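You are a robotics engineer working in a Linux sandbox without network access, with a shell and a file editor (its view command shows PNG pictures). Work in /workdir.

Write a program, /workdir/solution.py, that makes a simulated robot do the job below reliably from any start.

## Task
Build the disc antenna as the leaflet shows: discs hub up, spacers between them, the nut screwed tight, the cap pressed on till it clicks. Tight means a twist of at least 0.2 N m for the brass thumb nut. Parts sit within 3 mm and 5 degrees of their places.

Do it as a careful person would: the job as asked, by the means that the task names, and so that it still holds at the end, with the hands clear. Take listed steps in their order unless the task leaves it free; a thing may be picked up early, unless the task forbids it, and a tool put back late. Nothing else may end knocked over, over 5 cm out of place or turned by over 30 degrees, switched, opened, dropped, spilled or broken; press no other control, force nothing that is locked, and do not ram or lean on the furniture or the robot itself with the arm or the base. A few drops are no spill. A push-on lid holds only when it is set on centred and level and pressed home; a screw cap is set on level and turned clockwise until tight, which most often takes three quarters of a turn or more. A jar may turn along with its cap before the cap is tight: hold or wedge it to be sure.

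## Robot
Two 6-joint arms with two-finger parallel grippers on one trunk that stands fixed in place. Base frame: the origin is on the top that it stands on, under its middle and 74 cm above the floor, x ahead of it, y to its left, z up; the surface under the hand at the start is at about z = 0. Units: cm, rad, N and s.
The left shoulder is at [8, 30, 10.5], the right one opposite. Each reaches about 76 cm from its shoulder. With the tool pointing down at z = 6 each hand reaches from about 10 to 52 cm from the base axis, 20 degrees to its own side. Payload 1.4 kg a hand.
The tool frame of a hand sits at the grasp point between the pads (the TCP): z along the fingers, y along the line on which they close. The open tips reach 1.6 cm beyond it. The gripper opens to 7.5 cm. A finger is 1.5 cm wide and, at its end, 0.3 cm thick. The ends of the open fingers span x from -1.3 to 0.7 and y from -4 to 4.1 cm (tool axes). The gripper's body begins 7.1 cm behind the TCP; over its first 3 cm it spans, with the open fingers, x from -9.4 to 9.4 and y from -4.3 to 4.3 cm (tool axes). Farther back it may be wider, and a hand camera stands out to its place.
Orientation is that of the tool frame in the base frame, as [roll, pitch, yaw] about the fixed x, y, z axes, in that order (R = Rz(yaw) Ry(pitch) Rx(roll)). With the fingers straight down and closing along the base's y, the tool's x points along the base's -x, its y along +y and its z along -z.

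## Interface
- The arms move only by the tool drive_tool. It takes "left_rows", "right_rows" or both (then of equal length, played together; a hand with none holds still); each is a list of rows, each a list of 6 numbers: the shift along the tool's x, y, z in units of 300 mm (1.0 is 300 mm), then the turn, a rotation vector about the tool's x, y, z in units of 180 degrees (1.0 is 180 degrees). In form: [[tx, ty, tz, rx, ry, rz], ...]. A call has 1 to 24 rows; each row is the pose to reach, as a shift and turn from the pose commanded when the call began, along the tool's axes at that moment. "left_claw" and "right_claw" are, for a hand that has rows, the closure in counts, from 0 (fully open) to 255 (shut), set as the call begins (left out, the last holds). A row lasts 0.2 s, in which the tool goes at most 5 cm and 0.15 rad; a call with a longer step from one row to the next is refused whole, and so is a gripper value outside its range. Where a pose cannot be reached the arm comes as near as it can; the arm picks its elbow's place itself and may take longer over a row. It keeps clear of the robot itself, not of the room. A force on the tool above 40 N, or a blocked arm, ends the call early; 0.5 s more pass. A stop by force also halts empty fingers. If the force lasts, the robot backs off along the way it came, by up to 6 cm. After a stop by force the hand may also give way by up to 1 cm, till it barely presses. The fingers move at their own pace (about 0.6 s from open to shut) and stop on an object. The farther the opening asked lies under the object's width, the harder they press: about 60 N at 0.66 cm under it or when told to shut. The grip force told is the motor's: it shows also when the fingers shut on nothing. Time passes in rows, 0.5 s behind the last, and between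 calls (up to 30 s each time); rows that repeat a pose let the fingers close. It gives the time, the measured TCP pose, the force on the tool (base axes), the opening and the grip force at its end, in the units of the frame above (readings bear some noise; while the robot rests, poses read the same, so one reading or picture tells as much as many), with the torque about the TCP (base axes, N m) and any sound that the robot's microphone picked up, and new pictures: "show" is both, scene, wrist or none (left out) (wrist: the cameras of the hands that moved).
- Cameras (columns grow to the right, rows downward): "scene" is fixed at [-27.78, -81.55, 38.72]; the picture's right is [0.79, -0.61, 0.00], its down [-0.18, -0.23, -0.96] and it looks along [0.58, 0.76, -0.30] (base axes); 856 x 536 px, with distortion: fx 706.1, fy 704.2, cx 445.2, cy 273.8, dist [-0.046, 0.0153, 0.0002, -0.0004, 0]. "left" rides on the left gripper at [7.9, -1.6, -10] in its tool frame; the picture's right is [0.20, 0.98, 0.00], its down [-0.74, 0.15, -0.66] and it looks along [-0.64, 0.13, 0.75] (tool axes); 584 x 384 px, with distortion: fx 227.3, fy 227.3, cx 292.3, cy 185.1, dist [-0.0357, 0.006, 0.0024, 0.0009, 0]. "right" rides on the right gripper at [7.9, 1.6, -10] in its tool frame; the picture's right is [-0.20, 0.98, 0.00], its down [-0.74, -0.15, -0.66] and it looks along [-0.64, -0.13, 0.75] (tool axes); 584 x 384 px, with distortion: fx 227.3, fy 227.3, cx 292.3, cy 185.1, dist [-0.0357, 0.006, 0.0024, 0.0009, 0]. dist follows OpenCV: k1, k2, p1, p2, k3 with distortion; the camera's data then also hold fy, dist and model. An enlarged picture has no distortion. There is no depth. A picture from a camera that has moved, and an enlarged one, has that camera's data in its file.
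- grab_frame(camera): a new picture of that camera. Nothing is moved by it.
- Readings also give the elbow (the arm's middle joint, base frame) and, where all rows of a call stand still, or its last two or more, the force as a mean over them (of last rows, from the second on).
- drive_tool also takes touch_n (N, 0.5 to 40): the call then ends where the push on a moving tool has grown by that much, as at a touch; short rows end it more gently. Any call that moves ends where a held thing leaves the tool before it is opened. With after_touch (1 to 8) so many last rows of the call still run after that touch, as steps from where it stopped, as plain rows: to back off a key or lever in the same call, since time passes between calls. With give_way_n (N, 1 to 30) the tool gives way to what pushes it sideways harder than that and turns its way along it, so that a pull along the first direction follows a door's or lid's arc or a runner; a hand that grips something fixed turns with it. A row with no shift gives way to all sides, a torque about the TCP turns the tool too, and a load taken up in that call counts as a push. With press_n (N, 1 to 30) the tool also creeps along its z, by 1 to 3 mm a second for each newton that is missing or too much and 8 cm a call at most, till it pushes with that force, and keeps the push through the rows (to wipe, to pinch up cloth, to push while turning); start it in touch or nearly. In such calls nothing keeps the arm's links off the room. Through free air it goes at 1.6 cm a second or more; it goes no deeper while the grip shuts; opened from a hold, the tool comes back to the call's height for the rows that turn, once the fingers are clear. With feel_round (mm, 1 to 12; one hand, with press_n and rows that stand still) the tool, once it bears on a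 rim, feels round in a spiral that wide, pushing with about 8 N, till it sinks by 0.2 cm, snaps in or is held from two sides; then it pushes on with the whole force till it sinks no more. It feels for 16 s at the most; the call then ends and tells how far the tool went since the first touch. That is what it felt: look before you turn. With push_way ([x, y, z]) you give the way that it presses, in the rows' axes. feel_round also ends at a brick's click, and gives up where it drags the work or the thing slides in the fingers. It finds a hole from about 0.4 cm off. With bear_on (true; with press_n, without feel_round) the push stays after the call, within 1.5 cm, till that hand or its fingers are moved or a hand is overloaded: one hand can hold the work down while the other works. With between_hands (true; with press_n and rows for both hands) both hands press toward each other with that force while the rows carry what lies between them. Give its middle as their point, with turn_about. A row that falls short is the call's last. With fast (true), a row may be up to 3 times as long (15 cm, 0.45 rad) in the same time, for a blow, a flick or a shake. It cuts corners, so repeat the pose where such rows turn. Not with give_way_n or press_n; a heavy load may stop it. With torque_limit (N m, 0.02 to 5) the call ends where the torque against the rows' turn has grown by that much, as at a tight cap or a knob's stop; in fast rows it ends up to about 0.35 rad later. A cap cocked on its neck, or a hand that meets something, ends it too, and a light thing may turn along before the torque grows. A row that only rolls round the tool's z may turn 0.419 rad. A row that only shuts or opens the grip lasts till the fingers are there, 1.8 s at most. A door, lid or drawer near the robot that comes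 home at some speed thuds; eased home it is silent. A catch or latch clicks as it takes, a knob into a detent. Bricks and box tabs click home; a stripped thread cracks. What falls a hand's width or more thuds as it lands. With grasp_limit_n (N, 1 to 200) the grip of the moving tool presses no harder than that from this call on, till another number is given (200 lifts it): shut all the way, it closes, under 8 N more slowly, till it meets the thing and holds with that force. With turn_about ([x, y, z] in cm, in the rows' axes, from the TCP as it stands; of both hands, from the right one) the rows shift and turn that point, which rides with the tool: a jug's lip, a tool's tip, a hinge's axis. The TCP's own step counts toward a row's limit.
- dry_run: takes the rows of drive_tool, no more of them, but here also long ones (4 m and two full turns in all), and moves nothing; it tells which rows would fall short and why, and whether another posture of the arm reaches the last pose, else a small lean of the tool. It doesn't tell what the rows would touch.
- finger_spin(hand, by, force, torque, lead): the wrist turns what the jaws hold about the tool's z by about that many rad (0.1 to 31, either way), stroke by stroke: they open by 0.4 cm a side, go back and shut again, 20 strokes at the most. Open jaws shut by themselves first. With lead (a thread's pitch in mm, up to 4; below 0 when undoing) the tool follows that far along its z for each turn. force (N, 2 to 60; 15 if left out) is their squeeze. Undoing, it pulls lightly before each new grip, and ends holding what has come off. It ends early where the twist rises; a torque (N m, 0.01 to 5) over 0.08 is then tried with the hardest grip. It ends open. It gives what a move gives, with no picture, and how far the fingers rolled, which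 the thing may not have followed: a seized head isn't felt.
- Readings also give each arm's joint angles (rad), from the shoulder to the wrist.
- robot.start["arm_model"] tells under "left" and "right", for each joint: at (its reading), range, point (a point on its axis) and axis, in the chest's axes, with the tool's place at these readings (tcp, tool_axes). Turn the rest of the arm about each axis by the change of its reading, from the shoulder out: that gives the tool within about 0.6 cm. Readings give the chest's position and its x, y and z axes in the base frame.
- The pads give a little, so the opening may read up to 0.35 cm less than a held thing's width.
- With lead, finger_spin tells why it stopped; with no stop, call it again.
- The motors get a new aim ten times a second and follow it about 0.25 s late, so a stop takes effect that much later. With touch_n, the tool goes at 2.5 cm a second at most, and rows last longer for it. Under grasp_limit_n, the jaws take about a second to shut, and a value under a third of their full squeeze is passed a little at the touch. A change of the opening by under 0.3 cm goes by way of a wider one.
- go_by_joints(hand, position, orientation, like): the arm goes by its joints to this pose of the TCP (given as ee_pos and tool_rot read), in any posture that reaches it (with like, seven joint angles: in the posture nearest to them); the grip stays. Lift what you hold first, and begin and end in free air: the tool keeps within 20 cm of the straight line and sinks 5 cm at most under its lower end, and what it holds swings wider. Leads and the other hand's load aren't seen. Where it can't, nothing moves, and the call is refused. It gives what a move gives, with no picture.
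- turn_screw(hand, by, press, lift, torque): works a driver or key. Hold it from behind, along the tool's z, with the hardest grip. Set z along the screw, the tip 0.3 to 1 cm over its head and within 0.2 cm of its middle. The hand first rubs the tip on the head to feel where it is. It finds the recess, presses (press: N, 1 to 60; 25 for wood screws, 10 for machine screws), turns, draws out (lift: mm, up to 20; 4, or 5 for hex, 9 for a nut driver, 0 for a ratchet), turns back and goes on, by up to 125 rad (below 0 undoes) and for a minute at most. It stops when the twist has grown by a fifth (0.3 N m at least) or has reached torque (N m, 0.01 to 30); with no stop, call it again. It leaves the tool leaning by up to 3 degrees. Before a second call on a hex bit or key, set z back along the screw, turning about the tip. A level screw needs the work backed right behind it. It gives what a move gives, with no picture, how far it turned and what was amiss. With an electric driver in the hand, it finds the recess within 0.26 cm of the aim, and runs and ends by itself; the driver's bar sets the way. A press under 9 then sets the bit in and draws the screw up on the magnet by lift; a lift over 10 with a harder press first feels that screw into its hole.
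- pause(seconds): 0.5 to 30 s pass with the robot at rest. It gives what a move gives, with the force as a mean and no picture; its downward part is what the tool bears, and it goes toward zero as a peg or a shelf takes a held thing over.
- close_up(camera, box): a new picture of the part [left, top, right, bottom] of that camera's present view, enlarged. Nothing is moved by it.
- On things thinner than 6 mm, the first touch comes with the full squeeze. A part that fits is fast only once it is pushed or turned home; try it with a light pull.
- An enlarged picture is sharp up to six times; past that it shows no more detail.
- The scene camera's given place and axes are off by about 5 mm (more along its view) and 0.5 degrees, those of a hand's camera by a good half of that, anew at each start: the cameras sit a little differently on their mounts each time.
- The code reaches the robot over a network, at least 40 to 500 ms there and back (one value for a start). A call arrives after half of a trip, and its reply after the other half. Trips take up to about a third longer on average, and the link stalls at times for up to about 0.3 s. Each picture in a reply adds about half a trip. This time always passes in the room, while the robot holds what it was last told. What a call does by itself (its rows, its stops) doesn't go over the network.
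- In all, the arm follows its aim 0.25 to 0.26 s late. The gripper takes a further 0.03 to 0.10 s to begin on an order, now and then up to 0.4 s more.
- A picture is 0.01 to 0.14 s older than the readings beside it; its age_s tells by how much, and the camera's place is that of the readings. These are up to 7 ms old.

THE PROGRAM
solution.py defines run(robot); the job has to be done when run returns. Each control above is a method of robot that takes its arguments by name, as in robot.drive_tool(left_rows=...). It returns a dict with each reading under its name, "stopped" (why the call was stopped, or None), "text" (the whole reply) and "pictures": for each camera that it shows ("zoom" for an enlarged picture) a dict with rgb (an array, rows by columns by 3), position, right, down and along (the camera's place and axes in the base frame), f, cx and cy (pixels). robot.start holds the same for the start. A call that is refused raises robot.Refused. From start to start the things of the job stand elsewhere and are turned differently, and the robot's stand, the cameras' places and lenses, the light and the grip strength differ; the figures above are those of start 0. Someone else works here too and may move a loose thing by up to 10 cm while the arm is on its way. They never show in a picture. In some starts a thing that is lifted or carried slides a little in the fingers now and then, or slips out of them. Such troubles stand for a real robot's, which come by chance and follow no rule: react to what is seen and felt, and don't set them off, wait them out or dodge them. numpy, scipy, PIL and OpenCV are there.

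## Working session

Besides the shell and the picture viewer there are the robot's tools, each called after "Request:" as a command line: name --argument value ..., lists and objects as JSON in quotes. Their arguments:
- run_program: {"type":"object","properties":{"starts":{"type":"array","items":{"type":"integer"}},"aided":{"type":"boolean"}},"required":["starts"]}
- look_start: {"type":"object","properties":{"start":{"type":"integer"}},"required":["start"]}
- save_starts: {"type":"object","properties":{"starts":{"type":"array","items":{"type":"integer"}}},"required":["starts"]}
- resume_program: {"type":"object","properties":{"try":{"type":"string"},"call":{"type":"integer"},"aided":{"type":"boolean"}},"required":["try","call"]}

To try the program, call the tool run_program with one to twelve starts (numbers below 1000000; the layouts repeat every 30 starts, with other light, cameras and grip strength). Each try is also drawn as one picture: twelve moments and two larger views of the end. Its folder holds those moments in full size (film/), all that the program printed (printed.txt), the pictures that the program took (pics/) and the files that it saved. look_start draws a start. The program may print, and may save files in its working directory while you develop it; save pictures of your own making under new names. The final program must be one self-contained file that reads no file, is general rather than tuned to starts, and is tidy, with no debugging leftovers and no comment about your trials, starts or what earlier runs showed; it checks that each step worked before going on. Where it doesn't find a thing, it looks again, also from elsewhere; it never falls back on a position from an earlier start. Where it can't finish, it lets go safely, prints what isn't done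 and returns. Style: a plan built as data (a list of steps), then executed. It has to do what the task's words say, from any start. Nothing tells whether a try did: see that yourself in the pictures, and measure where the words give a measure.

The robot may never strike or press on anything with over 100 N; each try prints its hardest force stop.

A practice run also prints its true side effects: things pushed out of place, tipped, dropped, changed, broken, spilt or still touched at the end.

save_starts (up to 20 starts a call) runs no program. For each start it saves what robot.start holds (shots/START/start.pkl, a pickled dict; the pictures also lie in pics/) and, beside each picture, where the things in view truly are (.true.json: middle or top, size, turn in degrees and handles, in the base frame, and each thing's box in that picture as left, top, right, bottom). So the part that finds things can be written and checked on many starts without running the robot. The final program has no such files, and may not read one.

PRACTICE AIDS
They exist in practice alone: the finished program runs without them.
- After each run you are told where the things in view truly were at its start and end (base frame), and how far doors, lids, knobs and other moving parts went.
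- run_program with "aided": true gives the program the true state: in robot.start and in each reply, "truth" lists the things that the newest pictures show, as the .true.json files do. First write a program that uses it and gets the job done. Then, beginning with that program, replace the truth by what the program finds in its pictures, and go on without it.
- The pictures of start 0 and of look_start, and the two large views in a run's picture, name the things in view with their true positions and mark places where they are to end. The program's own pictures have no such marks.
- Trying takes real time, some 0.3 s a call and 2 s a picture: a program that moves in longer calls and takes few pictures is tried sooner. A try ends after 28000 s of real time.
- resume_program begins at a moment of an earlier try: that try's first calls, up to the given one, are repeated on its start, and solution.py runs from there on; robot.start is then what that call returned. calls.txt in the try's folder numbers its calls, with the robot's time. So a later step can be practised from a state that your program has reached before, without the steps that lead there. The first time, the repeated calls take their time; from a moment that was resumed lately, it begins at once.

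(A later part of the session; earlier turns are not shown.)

```bash
cd /workdir; ls; wc -l src/*; cat mk.sh
```

```text
dev
mk.sh
pics
runs
shots
solution.py
src
start0
  353 src/a_geom.py
  244 src/b_shapes.py
  282 src/c_arm.py
  703 src/d_job.py
 1582 total
#!/bin/bash
# mk.sh [dev tail files...]; with none, the final program
cd /workdir
if [ $# = 0 ]; then cat src/*.py | grep -v '# DEBUG$' > solution.py; else cat src/*.py "$@" > solution.py; fi
python -m pyflakes solution.py 2>/dev/null; python -m py_compile solution.py && rm -rf __pycache__
```

```bash
cd /workdir; cat src/a_geom.py
```

```text
import copy

import cv2
import numpy as np
from scipy import ndimage
from scipy.spatial.transform import Rotation

UP = np.array([0.0, 0.0, 1.0])
DEG = np.pi / 180
norm, inverse = np.linalg.norm, np.linalg.inv


# ---------------------------------------------------------------- geometry

def unit(v):
    return v / norm(v, axis=-1, keepdims=True)


def spin(rotvec):
    return cv2.Rodrigues(np.asarray(rotvec, float))[0]


def rotvec(R):
    return Rotation.from_matrix(R).as_rotvec()


def swing(a, b):
    """The shortest turn that takes the direction a to b."""
    c = np.cross(a, b)
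    return spin(c * np.arctan2(norm(c), a @ b) / max(norm(c), 1e-12))


def angle(a, b):
    return np.arctan2(norm(np.cross(a, b)), a @ b)


def upright_frame(axis):
    return swing(UP, axis) if axis[2] > -0.999999 else np.diag([1.0, -1.0, -1.0])


def heading(azimuth):
    return np.array([np.cos(azimuth), np.sin(azimuth), 0.0])


def at_level(point, z):
    return np.r_[point[:2], z]


def leaning(azimuth, lean):
    """Tool axes for fingers that point down and lean toward an azimuth, closing level."""
    return spin(UP * azimuth) @ spin([0, -lean, 0]) @ np.diag([-1.0, 1.0, -1.0])


def pose_of(position, axes):
    pose = np.eye(4)
    pose[:3, :3], pose[:3, 3] = axes, position
    return pose


def carry(pose, points):
    return np.asarray(points) @ pose[:3, :3].T + pose[:3, 3]


def shifted(pose, shift):
    return pose_of(pose[:3, 3] + shift, pose[:3, :3])


def turn_about(point, turn):
    return pose_of(point - turn @ point, turn)


def gap_between(a, b):
    """The shift and the turn, in base axes, that take pose a to pose b."""
    return np.r_[b[:3, 3] - a[:3, 3], rotvec(b[:3, :3] @ a[:3, :3].T)]


def nudged(pose, gap):
    return pose_of(pose[:3, 3] + gap[:3], spin(gap[3:]) @ pose[:3, :3])


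def line(start, end, step, turn):
    """Poses from after start up to end, at most a step and a turn apart."""
    gap = gap_between(start, end)
    count = int(max(norm(gap[:3]) / step, norm(gap[3:]) / turn)) + 1
    return [nudged(start, gap * (i + 1) / count) for i in range(count)]


def room_beside(balls, posts):
    """The least gap between balls (x, y, z, radius) and upright posts (x, y, radius, top)."""
    balls, posts = balls[:, None], np.reshape(posts, (-1, 4))
    return (np.hypot(np.maximum(norm(balls[..., :2] - posts[:, :2], axis=2) - posts[:, 2], 0),
                     np.maximum(balls[..., 2] - posts[:, 3], 0)) - balls[..., 3]).min(initial=99.0)


def room_between(balls, others):
    return (norm(balls[:, None, :3] - others[:, :3], axis=2) - balls[:, 3:] - others[:, 3]).min()


# ---------------------------------------------------------------- finding shapes in pictures

class View:
    """A picture with its camera, placed in some frame."""

    def __init__(self, picture, eye, axes):
        self.picture, self.eye, self.axes = picture, eye, axes
        self.rgb = picture["rgb"].astype(np.float32)
        self.size = np.array(self.rgb.shape[1::-1])
        self.focal = np.array([picture["f"], picture.get("fy", picture["f"])])
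        self.centre = np.array([picture["cx"], picture["cy"]])
        self.dist = np.asarray(picture.get("dist", np.zeros(5)), float)
        self.blocked = np.zeros(self.rgb.shape[:2], np.float32)

    def bend(self, xy):
        k1, k2, p1, p2, k3 = self.dist
        x, y = xy[..., 0], xy[..., 1]
        r2 = np.minimum(x * x + y * y, 4.0)
        radial = 1 + r2 * (k1 + r2 * (k2 + r2 * k3))
        return np.stack([x * radial + 2 * p1 * x * y + p2 * (r2 + 2 * x * x),
                         y * radial + 2 * p2 * x * y + p1 * (r2 + 2 * y * y)], -1)

    def project(self, points):
        local = (np.asarray(points) - self.eye) @ self.axes
        return self.bend(local[..., :2] / np.maximum(local[..., 2:], 0.1)) * self.focal + self.centre

    def rays(self, pixels):
        seen = (np.asarray(pixels, float) - self.centre) / self.focal
        xy = seen
        for _ in range(5):
            xy = xy + seen - self.bend(xy)
        return unit(np.concatenate([xy, np.ones_like(xy[..., :1])], -1)) @ self.axes.T

    def on_level(self, pixels, z):
        rays = self.rays(pixels)
        return self.eye + rays * (z - self.eye[2]) / np.minimum(rays[..., 2:], -0.02)

    def inside(self, pixels, margin=0):
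        return np.all((pixels >= margin) & (pixels <= self.size - 1 - margin), -1)

    def clear(self, pixels, margin=0):
        return self.inside(pixels, margin) & (sample(self.blocked, pixels) == 0)

    def cover(self, bodies):
        """The part of the picture that convex bodies, each given by its points, take up."""
        mask = np.zeros(self.rgb.shape[:2], np.uint8)
        for body in bodies:
            pixels = np.clip(self.project(body), -3000, 3000)
            cv2.fillConvexPoly(mask, cv2.convexHull(np.int32(pixels * 16)), 1, shift=4)
        return mask

    def block(self, bodies, margin=3):
        """Leave out of every search what these bodies hide."""
        self.blocked[cv2.dilate(self.cover(bodies), np.ones((2 * margin + 1,) * 2, np.uint8)) > 0] = 1

    def with_ripple(self, period):
        """The same view with a further colour: how strongly the picture ripples with this period in pixels."""
        light, phases = self.rgb.mean(2), np.arange(-7, 8) / 4
        shifts = [cv2.warpAffine(light, np.c_[np.eye(2), period * phase], light.shape[::-1],
                                 borderMode=cv2.BORDER_REPLICATE) for phase in phases]
        wave = np.hanning(17)[1:-1] / 8 * np.exp(2j * np.pi * phases)
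        other = copy.copy(self)
        other.rgb = np.float32(np.dstack([self.rgb, 80 * np.tanh(np.abs(np.tensordot(wave, shifts, 1)) / 3)]))
        return other

    def scale(self, point):
        """Pixels to the centimetre at a point."""
        return self.focal[0] / max((point - self.eye) @ self.axes[:, 2], 0.1)


def sample(image, pixels):
    flat = pixels.reshape(len(pixels), -1, 2).astype(np.float32)
    values = cv2.remap(image, flat, None, cv2.INTER_LINEAR, borderMode=cv2.BORDER_REPLICATE)
    return values.reshape(pixels.shape[:-1] + image.shape[2:])


class Solid:
    """A turned part: cones (radius below, radius above, from, to) and further rings (radius, height)."""

    def __init__(self, cones, rings=(), rims=True):
        self.cones = cones
        self.rings = sorted(set(rings) | {rim for c in cones for rim in ((c[0], c[2]), (c[1], c[3])) if rims})
        self.radius = max(max(c[:2]) for c in cones)
        self.height = max(c[3] for c in cones)
        self.middle = (self.height + min(c[2] for c in cones)) / 2

    def hides(self, points, eye):
        """Which points, in the part's own axes, lie behind or in it."""
        way = eye - points
        way[:, 2] = np.where(np.abs(way[:, 2]) < 1e-6, 1e-6, way[:, 2])
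        nearest = -(points[:, :2] * way[:, :2]).sum(1) / np.maximum((way[:, :2] ** 2).sum(1), 1e-9)
        hidden = np.zeros(len(points), bool)
        for r0, r1, z0, z1 in self.cones:
            a, b = (z0 + 0.002 - points[:, 2]) / way[:, 2], (z1 - 0.002 - points[:, 2]) / way[:, 2]
            first, last = np.maximum(np.minimum(a, b), 0), np.maximum(a, b)
            for t in (first, last, np.clip(nearest, first, last)):
                p = points + way * t[:, None]
                radius = r0 + (r1 - r0) * (p[:, 2] - z0) / (z1 - z0)
                hidden |= (last > first) & (norm(p[:, :2], axis=1) < radius - 0.002)
        return hidden

    def edges(self, base, axis, eye, step):
        """Visible edge points about a step apart, and their directions."""
        frame = upright_frame(axis)
        eye = (eye - base) @ frame
        facing = np.arctan2(eye[1], eye[0])
        arcs = [(r, z, np.linspace(0, 2 * np.pi, int(np.clip(2 * np.pi * r / step, 16, 200)), endpoint=False))
                for r, z in self.rings]
        points = [np.c_[r * np.cos(a), r * np.sin(a), 0 * a + z] for r, z, a in arcs]
        ways = [np.c_[-np.sin(a), np.cos(a), 0 * a] for _, _, a in arcs]
        for r0, r1, z0, z1 in self.cones:
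            at_eye = (r0 + (r1 - r0) * (eye[2] - z0) / (z1 - z0)) / max(norm(eye[:2]), 1e-6)
            count = int((z1 - z0) / step)
            if abs(at_eye) < 1 and count:
                t = (np.arange(count)[:, None] + 0.5) / count
                for side in (-1, 1):
                    out = heading(facing + side * np.arccos(at_eye))
                    low, high = out * r0 + UP * z0, out * r1 + UP * z1
                    points.append(low + (high - low) * t)
                    ways.append(np.tile(unit(high - low), (count, 1)))
        points, ways = np.vstack(points), np.vstack(ways)
        seen = ~self.hides(points, eye)
        return base + points[seen] @ frame.T, ways[seen] @ frame.T

    def bodies(self, base, axis):
        ring = np.array([heading(a) for a in np.arange(40) * np.pi / 20])
        return [base + np.vstack([ring * r0 + UP * z0, ring * r1 + UP * z1]) @ upright_frame(axis).T
                for r0, r1, z0, z1 in self.cones]


def edge_candidates(image, pixels, normals, reach):
    """For each pixel, the offsets along its normal at which the picture has edges, and their strength."""
    steps = np.arange(-reach - 1, reach + 1.01, 0.5)
    along = np.array([-1.5, 0, 1.5])[:, None] * (normals[:, None, None, ::-1] * [1, -1])
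    cuts = sample(image, pixels[:, None, None] + steps[:, None, None] * normals[:, None, None] + along).mean(2)
    slope = norm(ndimage.gaussian_filter1d(cuts, 1.4, axis=1, order=1, mode="nearest"), axis=2) * 2
    before, here, after = slope[:, :-2], slope[:, 1:-1], slope[:, 2:]
    peak = (here > before) & (here >= after)
    offsets = steps[1:-1] + 0.25 * (before - after) / np.minimum(before - 2 * here + after, -1e-6)
    strength = np.where(peak & (here > 1.5), (here - 1.5) / (np.abs(here) + 6.0), 0)
    best = np.argsort(-strength, 1)[:, :6]
    return np.take_along_axis(offsets, best, 1), np.take_along_axis(strength, best, 1)


def rigid_slopes(view, points, ways, pivot):
    """Pixels and normals of edge points, and their shift along the normal for a small rigid motion."""
    pixels = view.project(points)
    normals = unit(view.project(points + 0.01 * ways) - pixels + 1e-9)[:, ::-1] * [1, -1]
    shift = np.stack([((view.project(points + 0.01 * e) - pixels) * normals).sum(1) * 100
                      for e in np.eye(3)], 1)
    return pixels, normals, np.hstack([shift, np.cross(points - pivot, shift)])


def settle_edges(slopes, offsets, strength, prior, pull, start, widths):
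    """Soft matching of model edges to picture edges, ever narrower; gives the motion and its certainty."""
    motion = start
    for width in widths:
        for _ in range(3):
            miss = offsets - (slopes @ motion)[:, None]
            odds = strength * np.exp(-0.5 * (miss / width) ** 2)
            share = odds / (odds.sum(1, keepdims=True) + 0.08)
            weight = share.sum(1) / (3 * width) ** 2
            certainty = (slopes.T * weight) @ slopes
            motion = np.linalg.solve(certainty + prior,
                                     slopes.T @ (share * offsets).sum(1) / (3 * width) ** 2 + prior @ pull)
    miss = offsets - (slopes @ motion)[:, None]
    support = (np.minimum(strength / 0.4, 1) * np.exp(-0.5 * (miss / 1.0) ** 2)).max(1)
    return motion, certainty, support


class Fit:
    """Where a part is: the middle of its underside, its axis, and the share of its edges that were found."""

    def __init__(self, base, axis, score=0.0, certainty=None):
        self.base, self.axis, self.score, self.certainty = base, axis, score, certainty

    def carried(self, pose):
        return Fit(carry(pose, self.base), pose[:3, :3] @ self.axis, self.score)


def nodding(view, base, axis):
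    """The motion in which a part tips toward the camera."""
    return np.r_[0, 0, 0, unit(np.cross(axis, view.eye - base))]


def fit_solid(view, solid, base, axis, shift_sd, turn_sd, reach, nod_sd=np.inf):
    """Lay a part's edges on those of the picture, starting at most reach pixels off."""
    nod = nodding(view, base, axis) / nod_sd
    prior = np.diag(1 / np.r_[np.ones(3) * shift_sd, np.ones(3) * turn_sd] ** 2) + np.outer(nod, nod)
    middle = first_middle = base + axis * solid.middle
    first_axis, fit = axis, Fit(base, axis)
    for reach in (reach, max(reach / 2, 3), 3):
        points, ways = solid.edges(fit.base, fit.axis, view.eye, 4 / view.scale(middle))
        pixels, normals, slopes = rigid_slopes(view, points, ways, middle)
        usable = view.clear(pixels, 3)
        if usable.sum() < 12:
            return Fit(base, axis)
        offsets, strength = edge_candidates(view.rgb, pixels[usable], normals[usable], reach)
        motion, certainty, support = settle_edges(
            slopes[usable], offsets, strength, prior, np.r_[first_middle - middle, np.cross(fit.axis, first_axis)],
            np.zeros(6), np.geomspace(reach / 2, 0.6, 5))
        middle, new_axis = middle + motion[:3], spin(motion[3:]) @ fit.axis
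        fit = Fit(middle - new_axis * solid.middle, new_axis, support.mean(), certainty)
    return fit


def edge_field(image):
    """The direction of the picture's edges as a doubled angle, of length one where they are strong."""
    smooth = cv2.GaussianBlur(image, (0, 0), 1.0)
    gx, gy = cv2.Sobel(smooth, -1, 1, 0) / 8, cv2.Sobel(smooth, -1, 0, 1) / 8
    xx, yy, xy = (gx * gx).sum(2), (gy * gy).sum(2), (gx * gy).sum(2)
    return np.dstack([xx - yy, 2 * xy]) / (xx + yy + 12)[..., None]


def likely_places(view, solid, base, axis, spread, count=3):
    """Slide a part's outline over the picture, nearer and farther too, up to spread cm from a guess."""
    middle = base + axis * solid.middle
    scale, distance = view.scale(middle), norm(middle - view.eye)
    shrink = max(1.0, solid.radius * scale / 45)
    field = edge_field(cv2.resize(view.rgb, None, fx=1 / shrink, fy=1 / shrink, interpolation=cv2.INTER_AREA))
    field *= 1 - cv2.resize(view.blocked, field.shape[1::-1])[..., None]
    reach = int(spread * scale / shrink) + 2
    margin = 2 * reach + 1
    field = np.pad(field, ((margin, margin), (margin, margin), (0, 0)))
    extent = max(2 * solid.radius, 2 * (solid.height - solid.middle)) * scale / shrink
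    steps = int(spread / distance * extent / 4)
    found = []
    for depth in distance + np.arange(-steps, steps + 1) * 4 * distance / extent:
        centre = view.eye + unit(middle - view.eye) * depth
        points, ways = solid.edges(centre - axis * solid.middle, axis, view.eye, 4 * shrink / scale)
        pixels = view.project(points)
        way = unit(view.project(points + 0.01 * ways) - pixels + 1e-9)
        doubled = np.float32(np.c_[way[:, 1] ** 2 - way[:, 0] ** 2, -2 * way[:, 0] * way[:, 1]])
        corners = np.int32(np.round((pixels + 0.5) / shrink - 0.5)) + margin - reach
        usable = np.all((corners >= 0) & (corners + margin <= field.shape[1::-1]), 1)
        score = np.zeros((margin, margin), np.float32)
        for (x, y), direction in zip(corners[usable], doubled[usable]):
            score += field[y:y + margin, x:x + margin] @ direction / len(points)
        for _ in range(count):
            _, best, _, (x, y) = cv2.minMaxLoc(score)
            pixel = view.project(centre) + np.array([x - reach, y - reach]) * shrink
            found.append((best, pixel, view.eye + view.rays(pixel) * depth - axis * solid.middle))
            cv2.circle(score, (x, y), 5, -1, -1)
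    places = []
    for _, pixel, place in sorted(found, key=lambda f: -f[0]):
        if len(places) < count and all(norm(pixel - p) > 5 * shrink for p, _ in places):
            places.append((pixel, place))
    return [place for _, place in places], 5 * shrink


def find_solid(view, solid, base, axis, spread, turn_sd):
    """The best fit of a part within spread cm of a guess."""
    places, reach = likely_places(view, solid, base, axis, spread)
    return max((fit_solid(view, solid, place, axis, 1.0, turn_sd, reach) for place in places),
               key=lambda fit: fit.score)
```

```bash
cd /workdir; cat src/b_shapes.py
```

```text
# ---------------------------------------------------------------- the rod and the fingers

GROOVES = -0.26 - 0.1 * np.arange(27)
THREAD_END = -2.985
SHAFT = Solid([(0.295, 0.295, -2.95, -0.35)], rims=False)
ROD_END = Solid([(0.295, 0.295, -2.95, -0.3), (0.24, 0.195, -0.3, 0.0)], [(0.195, 0.0)], rims=False)


def match_thread(view, fit, spread, step):
    """Shift a rod along itself and along the view until its grooves and their ends meet the picture's."""
    tip, axis = fit.base, fit.axis
    toward = unit(np.cross(np.cross(axis, view.eye - tip), axis))
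    a = np.linspace(-0.7, 0.7, 21)[:, None]
    heights = np.arange(-3.6 - spread, 0.6 + spread, 0.004)
    pixels = view.project(tip + heights[:, None, None] * axis
                          + 0.28 * (toward * np.cos(a) + np.cross(axis, toward) * np.sin(a)))
    seen = view.clear(pixels, 1).all(1)
    light = np.log(sample(view.rgb, pixels).sum(-1) + 30).mean(1)
    dark = ndimage.gaussian_filter1d(light, 10) - light
    dip = dark - (np.roll(dark, 12) + np.roll(dark, -12)) / 2
    groove, end = (np.tanh(dip / 0.04) - 0.4) * seen, 2 * np.tanh(dark / 0.25) * seen
    front = tip + 0.26 * toward + axis * SHAFT.middle
    distance = norm(front - view.eye)
    stretch = np.exp(np.arange(-spread, spread, step) / distance)[:, None, None]
    shift = np.arange(-spread, spread, step / 4)[:, None]

    def total(values, places):
        return np.interp(SHAFT.middle + shift + (places - SHAFT.middle) / stretch, heights, values).sum(2)

    score = total(groove, GROOVES) + total(end, np.array([THREAD_END]))
    peaks, _ = ndimage.label(score > score.max() - 1.5)
    i, j = ndimage.center_of_mass(score - score.max() + 1.5, peaks, peaks.flat[score.argmax()])
    moved = view.eye + (front + axis * (j * step / 4 - spread) - view.eye) * np.exp((i * step - spread) / distance)
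    return Fit(tip + moved - front, axis, score.max())


def find_rod(view, tip, axis, spread):
    """The threaded end of the rod within spread cm of a guess, or None. The fit's base is the rod's tip.

    The grooves tell the range, given how the rod tips toward the camera; that is left as guessed.
    """
    def sides(place, shift_sd):
        return fit_solid(rippled, SHAFT, place, axis, shift_sd, 3 * DEG, 8, 0.02 * DEG)

    rippled = view.with_ripple(np.diff(view.project(tip - np.outer([1.45, 1.55], axis)), axis=0)[0])
    places = likely_places(rippled, ROD_END, tip, axis, spread, 5)[0] + [tip]
    rough = max((match_thread(view, sides(place, 0.2), spread + 0.3, 0.04) for place in places), key=lambda f: f.score)
    side = nodding(view, rough.base, axis)[3:]
    outlines = [sides(rough.base + side * off, 0.08) for off in (0, -0.15, 0.15, -0.3, 0.3)]
    fit, outline = max(((match_thread(view, each, 0.5, 0.01), each) for each in outlines),
                       key=lambda pair: pair[0].score / 12 + pair[1].score)
    if fit.score < 4 or outline.score < 0.35:
        return None
    sight = view.eye - fit.base - fit.axis * ROD_END.middle
    range_sd, roll_sd = 0.04 * (18 / fit.score) ** 3, 0.2 * DEG / outline.score ** 2
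    slips = np.array([np.r_[sight / np.tan(angle(sight, fit.axis)), side] * 5 * DEG,
                      np.r_[0, 0, 0, np.cross(side, fit.axis)] * roll_sd, np.r_[0, 0, 0, fit.axis],
                      np.r_[unit(sight) * range_sd, 0, 0, 0], np.r_[side * 0.02, 0, 0, 0],
                      np.r_[fit.axis * 0.08, 0, 0, 0]])
    fit.certainty = inverse(slips.T @ slips)
    return fit


class Fingertip:
    """The outline of a finger's end, from the middle of its pad, in tool axes."""

    radius, middle, height = 0.4, 0.8, 1.6
    LINES = np.array([[[0.59, 0, 1.55], [-0.46, 0, 1.57]], [[-0.46, 0, 1.57], [-1.4, 0, 0.57]],
                      [[0.64, 0.262, 1.49], [0.68, 0.51, 0.0]], [[0.59, 0.01, 1.55], [0.59, 0.24, 1.56]]])
    SECTIONS = [(1.57, -0.46, 0.65, 0.29), (-0.6, -2.5, 0.8, 0.65), (-3.5, -5.5, 1.0, 1.8), (-6.5, -9.4, 1.2, 2.7)]

    def __init__(self, side):
        self.mirror = np.array([1.0, side, 1.0])

    def edges(self, base, axis, eye, step):
        points, ways = [], []
        for a, b in self.LINES * self.mirror:
            t = np.linspace(0.1, 0.9, 3 + int(norm(b - a) / step))[:, None]
            points.append(base + a + (b - a) * t)
            ways.append(unit(b - a) + 0 * t)
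        return np.vstack(points), np.vstack(ways)

    def pad(self, width):
        return np.array([0.0, width / 2, 0.0]) * self.mirror

    def bodies(self, width):
        cuts = [[[x, y, z] for x in (back, front) for y in (0, thick)] for z, back, front, thick in self.SECTIONS]
        return [np.array(a + b) * self.mirror + self.pad(width) for a, b in zip(cuts, cuts[1:])]


FINGERS = (Fingertip(1), Fingertip(-1))
RAIL = np.array([[x, y, z] for x in (-9.4, 1.2) for y in (-4.8, 4.8) for z in (-5.6, -11.0)])
PAD_CORNER = np.array([0.59, 0.0, 1.55])
FINGER_BALLS = [(0.0, 0.15, 1.1, 0.5), (-0.6, 0.3, -0.4, 1.1), (-0.5, 0.7, -2.5, 1.4), (-3.0, 0.7, -2.7, 1.4),
                (-0.5, 1.2, -5.3, 1.8), (-4.2, 1.2, -5.5, 1.8), (-7.8, 1.2, -6.0, 1.8)]
BODY_BALLS = ([(x, y, -8.6, 2.2) for x in (-0.8, -4.3, -7.8) for y in (-3, 0, 3)]
              + [(-4.3, 0, z, 3.3) for z in (-12, -15, -18)])
CAMERA_BALLS = [(8.7, -10.9, 1.7), (6.0, -11.5, 1.0), (3.0, -12.0, 1.2)]


# ---------------------------------------------------------------- the parts

class Kind:
    """A kind of part: its shape and colour, the diameter that is gripped, and how low the fingers reach on it."""

    def __init__(self, name, solid, colour, width, grip_level, axis_sd):
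        self.name, self.solid, self.colour = name, solid, colour
        self.width, self.grip_level, self.axis_sd = width, grip_level, axis_sd * DEG


def disc(name, radius, colour):
    solid = Solid([(radius, radius, 0, 0.15), (0.79, 0.79, 0.15, 1.19)], [(0.33, 1.19), (0.385, 1.19)])
    return Kind(name, solid, colour, 1.58, 0.3, 0.2)


LARGE_DISC = disc("large silver disc", 4.8, "pale")
COPPER_DISC = disc("copper disc", 3.4, "copper")
GOLD_DISC = disc("gold disc", 2.7, "gold")
SMALL_DISC = disc("small silver disc", 2.1, "pale")
WHITE_SPACER = Kind("white spacer", Solid([(0.75, 0.75, 0, 1.09)], [(0.36, 1.09)]), "pale", 1.5, 0.2, 1.5)
BLACK_SPACER = Kind("black spacer", Solid([(0.745, 0.745, 0, 2.0)], [(0.39, 2.0)]), "black", 1.5, 0.8, 1.0)
NUT = Kind("brass thumb nut", Solid([(0.8, 0.8, 0, 0.45), (1.297, 1.297, 0.45, 1.4)], [(0.33, 1.4)]),
           "gold", 2.6, 0.35, 1.0)
CAP = Kind("red cap", Solid([(0.7, 0.7, 0, 1.3), (0.7, 0.52, 1.3, 1.575)], [(0.7, 0.03), (0.7, 1.025), (0.52, 1.575)],
                            rims=False), "red", 1.4, 0.45, 4.0)
KINDS = (LARGE_DISC, COPPER_DISC, GOLD_DISC, SMALL_DISC, WHITE_SPACER, BLACK_SPACER, NUT, CAP)
PEG = Solid([(0.25, 0.25, 0, 0.55), (0.25, 0.16, 0.55, 0.7)], [(0.25, 0), (0.16, 0.7)], rims=False)

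TRAY_FLOOR, FOOT_SIDE, FOOT_TOP, COLLAR_TOP, ROD_TOP = 0.4, 11.0, 1.5, 2.6, 20.7
BENCH_HALF = 55.0


def pegs_beside(view, solid, base):
    """The tray's pegs next to a part, as posts measured from that part."""
    view.block(solid.bodies(base, UP), 6)
    places, reach = likely_places(view, PEG, base, UP, solid.radius + 2.2, 6)
    middle = UP * PEG.middle
    fits = [fit_solid(view, PEG, view.on_level(view.project(place + middle), (base + middle)[2]) - middle, UP,
                      0.15, 0.01, reach) for place in places]
    return [(*(fit.base - base)[:2], PEG.radius, PEG.height) for fit in fits
            if fit.score > 0.42 and 0.27 < norm(fit.base - base) - solid.radius < 2.5]


def hand_grey(view):
    """The colour in which the grey rail of the hand shows in a whole picture."""
    return view.rgb[335:375, 230:350].reshape(-1, 3).mean(0) + 3


def colour_masks(rgb, grey, seen):
    """Sort pixels by colour."""
    rgb = rgb + 3
    red = np.log(rgb[..., 0] / rgb[..., 1] * grey[1] / grey[0])
    blue = np.log(rgb[..., 2] / rgb[..., 1] * grey[1] / grey[2])
    bench = red < -0.13
    light = rgb[..., 1] / np.median(rgb[..., 1][seen & bench] if (seen & bench).any() else rgb[..., 1])
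    warm = ~bench & (red - blue > 0.36)
    plain = ~bench & ~warm
    masks = {"pale": plain & (light > 0.85), "black": (plain & (light < 0.95)) | (~warm & (light < 0.45)),
             "red": warm & (red > 0.3) & (blue > -0.45 * red), "gold": warm & (blue < -1.8 * red),
             "copper": warm & (blue <= -0.45 * red) & (blue >= -1.8 * red),
             "tray": bench & (blue < 0.02), "table": bench & (blue >= 0.02)}
    return {name: mask & seen for name, mask in masks.items()}


class Map:
    """A whole picture laid out on a level plane, sorted by colour."""

    CORNER, SIZE, CELL = np.array([-2.0, -66.0]), (64, 132), 0.125

    def __init__(self, view, level):
        self.view, self.level = view, level
        grid = self.place(np.stack(np.indices([int(n / self.CELL) for n in self.SIZE]), -1))
        pixels = view.project(grid)
        way = grid - view.eye
        self.seen = view.clear(pixels, 2) & (way @ view.axes[:, 2] > 0.5 * norm(way, axis=-1)) & (
            norm(way, axis=-1) < 2.6 * view.eye[2] + 5)
        self.masks = colour_masks(sample(view.rgb, pixels), hand_grey(view), self.seen)

    def place(self, cells):
        return np.concatenate([self.CORNER + cells * self.CELL, 0 * cells[..., :1] + self.level], -1)

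    def share(self, mask, point, *radii):
        """How much of some circles round a point lies in a mask."""
        rings = np.array([[point + heading(a) * r for a in np.arange(24) * np.pi / 12] for r in radii])
        return sample(np.float32(mask), ((rings[..., :2] - self.CORNER) / self.CELL)[..., ::-1]).mean()

    def blots(self, mask):
        """The middles and radii of the round patches of a mask."""
        mask = ndimage.binary_closing(mask, iterations=1)
        holes, count = ndimage.label(~mask)
        mask |= (np.bincount(holes.ravel(), minlength=count + 1) * self.CELL ** 2 < 3.0)[holes]
        depth = cv2.GaussianBlur(cv2.distanceTransform(np.uint8(mask), cv2.DIST_L2, 5), (0, 0), 1.0) * self.CELL
        cells = np.argwhere((depth == ndimage.maximum_filter(depth, 9)) & (depth > 0.4) & (depth < 7))
        blots = []
        for cell in sorted(cells, key=lambda c: -depth[tuple(c)]):
            if all(norm(self.place(cell) - point) > radius + 0.5 for point, radius in blots):
                blots.append((self.place(cell), depth[tuple(cell)] + 0.06))
        return blots

    def sightings(self):
        """What may be parts: (how doubtful, kind, where its underside would be), the surest first."""
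        found = []
        patches = [(colour, self.masks[colour]) for colour in sorted({kind.colour for kind in KINDS})]
        patches += [("pale", self.masks["pale"] | self.masks["table"]),
                    ("any", self.seen & ~self.masks["tray"] & ~self.masks["table"])]
        for colour, mask in patches:
            for point, radius in self.blots(mask):
                same, tray, table = (self.share(m, point, 1.3 * radius + 0.6, 1.3 * radius + 1.3) for m in (
                    mask, self.masks["tray"], self.masks["table"]))
                floor = TRAY_FLOOR if tray > table else 0.0
                pixel = self.view.project(point)
                base = at_level(self.view.on_level(pixel, floor + (0.15 if radius > 1.7 else 0.8)), floor)
                for kind in KINDS:
                    misfit = abs(radius - kind.solid.radius) / (0.22 + 0.15 * kind.solid.radius)
                    doubt = misfit + 4 * same + 3 * (1 - tray - table) + 0.6 * table + 0.5 * (colour == "any")
                    if (kind.colour == colour or colour == "any" and kind.solid.radius > 1) and misfit < 1.5:
                        found.append((doubt, kind, base))
        sightings = []
        for doubt, kind, base in sorted(found, key=lambda f: f[0]):
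            if doubt < 2.5 and not any(norm(base - place) < 1.4 if other is kind else
                                       norm(base - place) < other.solid.radius - 1.5 * kind.solid.radius
                                       for _, other, place in sightings):
                sightings.append((doubt, kind, base))
        return sightings

    def foot(self):
        """How well the best dark square on the bench fits the antenna's foot, and its middle."""
        shrink = 4
        size = (self.seen.shape[1] // shrink, self.seen.shape[0] // shrink)
        dark, bench = (cv2.resize(np.float32(mask), size, interpolation=cv2.INTER_AREA) for mask in (
            self.masks["black"], self.masks["table"] | self.masks["tray"]))
        offsets = (np.stack(np.indices((41, 41)), -1) - 20) * shrink * self.CELL
        best = (0.0, None)
        for yaw in np.arange(0, 90, 7.5) * DEG:
            out = np.abs(offsets @ spin(UP * yaw)[:2, :2]).max(-1) - FOOT_SIDE / 2
            rim, around = np.float32((out < 0) & (out > -1.5)), np.float32((out > 0.5) & (out < 2.0))
            score = (cv2.filter2D(dark - bench, -1, rim / rim.sum(), borderType=cv2.BORDER_CONSTANT)
                     + cv2.filter2D(bench - dark, -1, around / around.sum(), borderType=cv2.BORDER_CONSTANT)) / 2
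            _, top, _, (column, row) = cv2.minMaxLoc(score)
            if top > best[0]:
                best = (top, self.place((np.array([row, column]) + 0.5) * shrink - 0.5))
        return best
```

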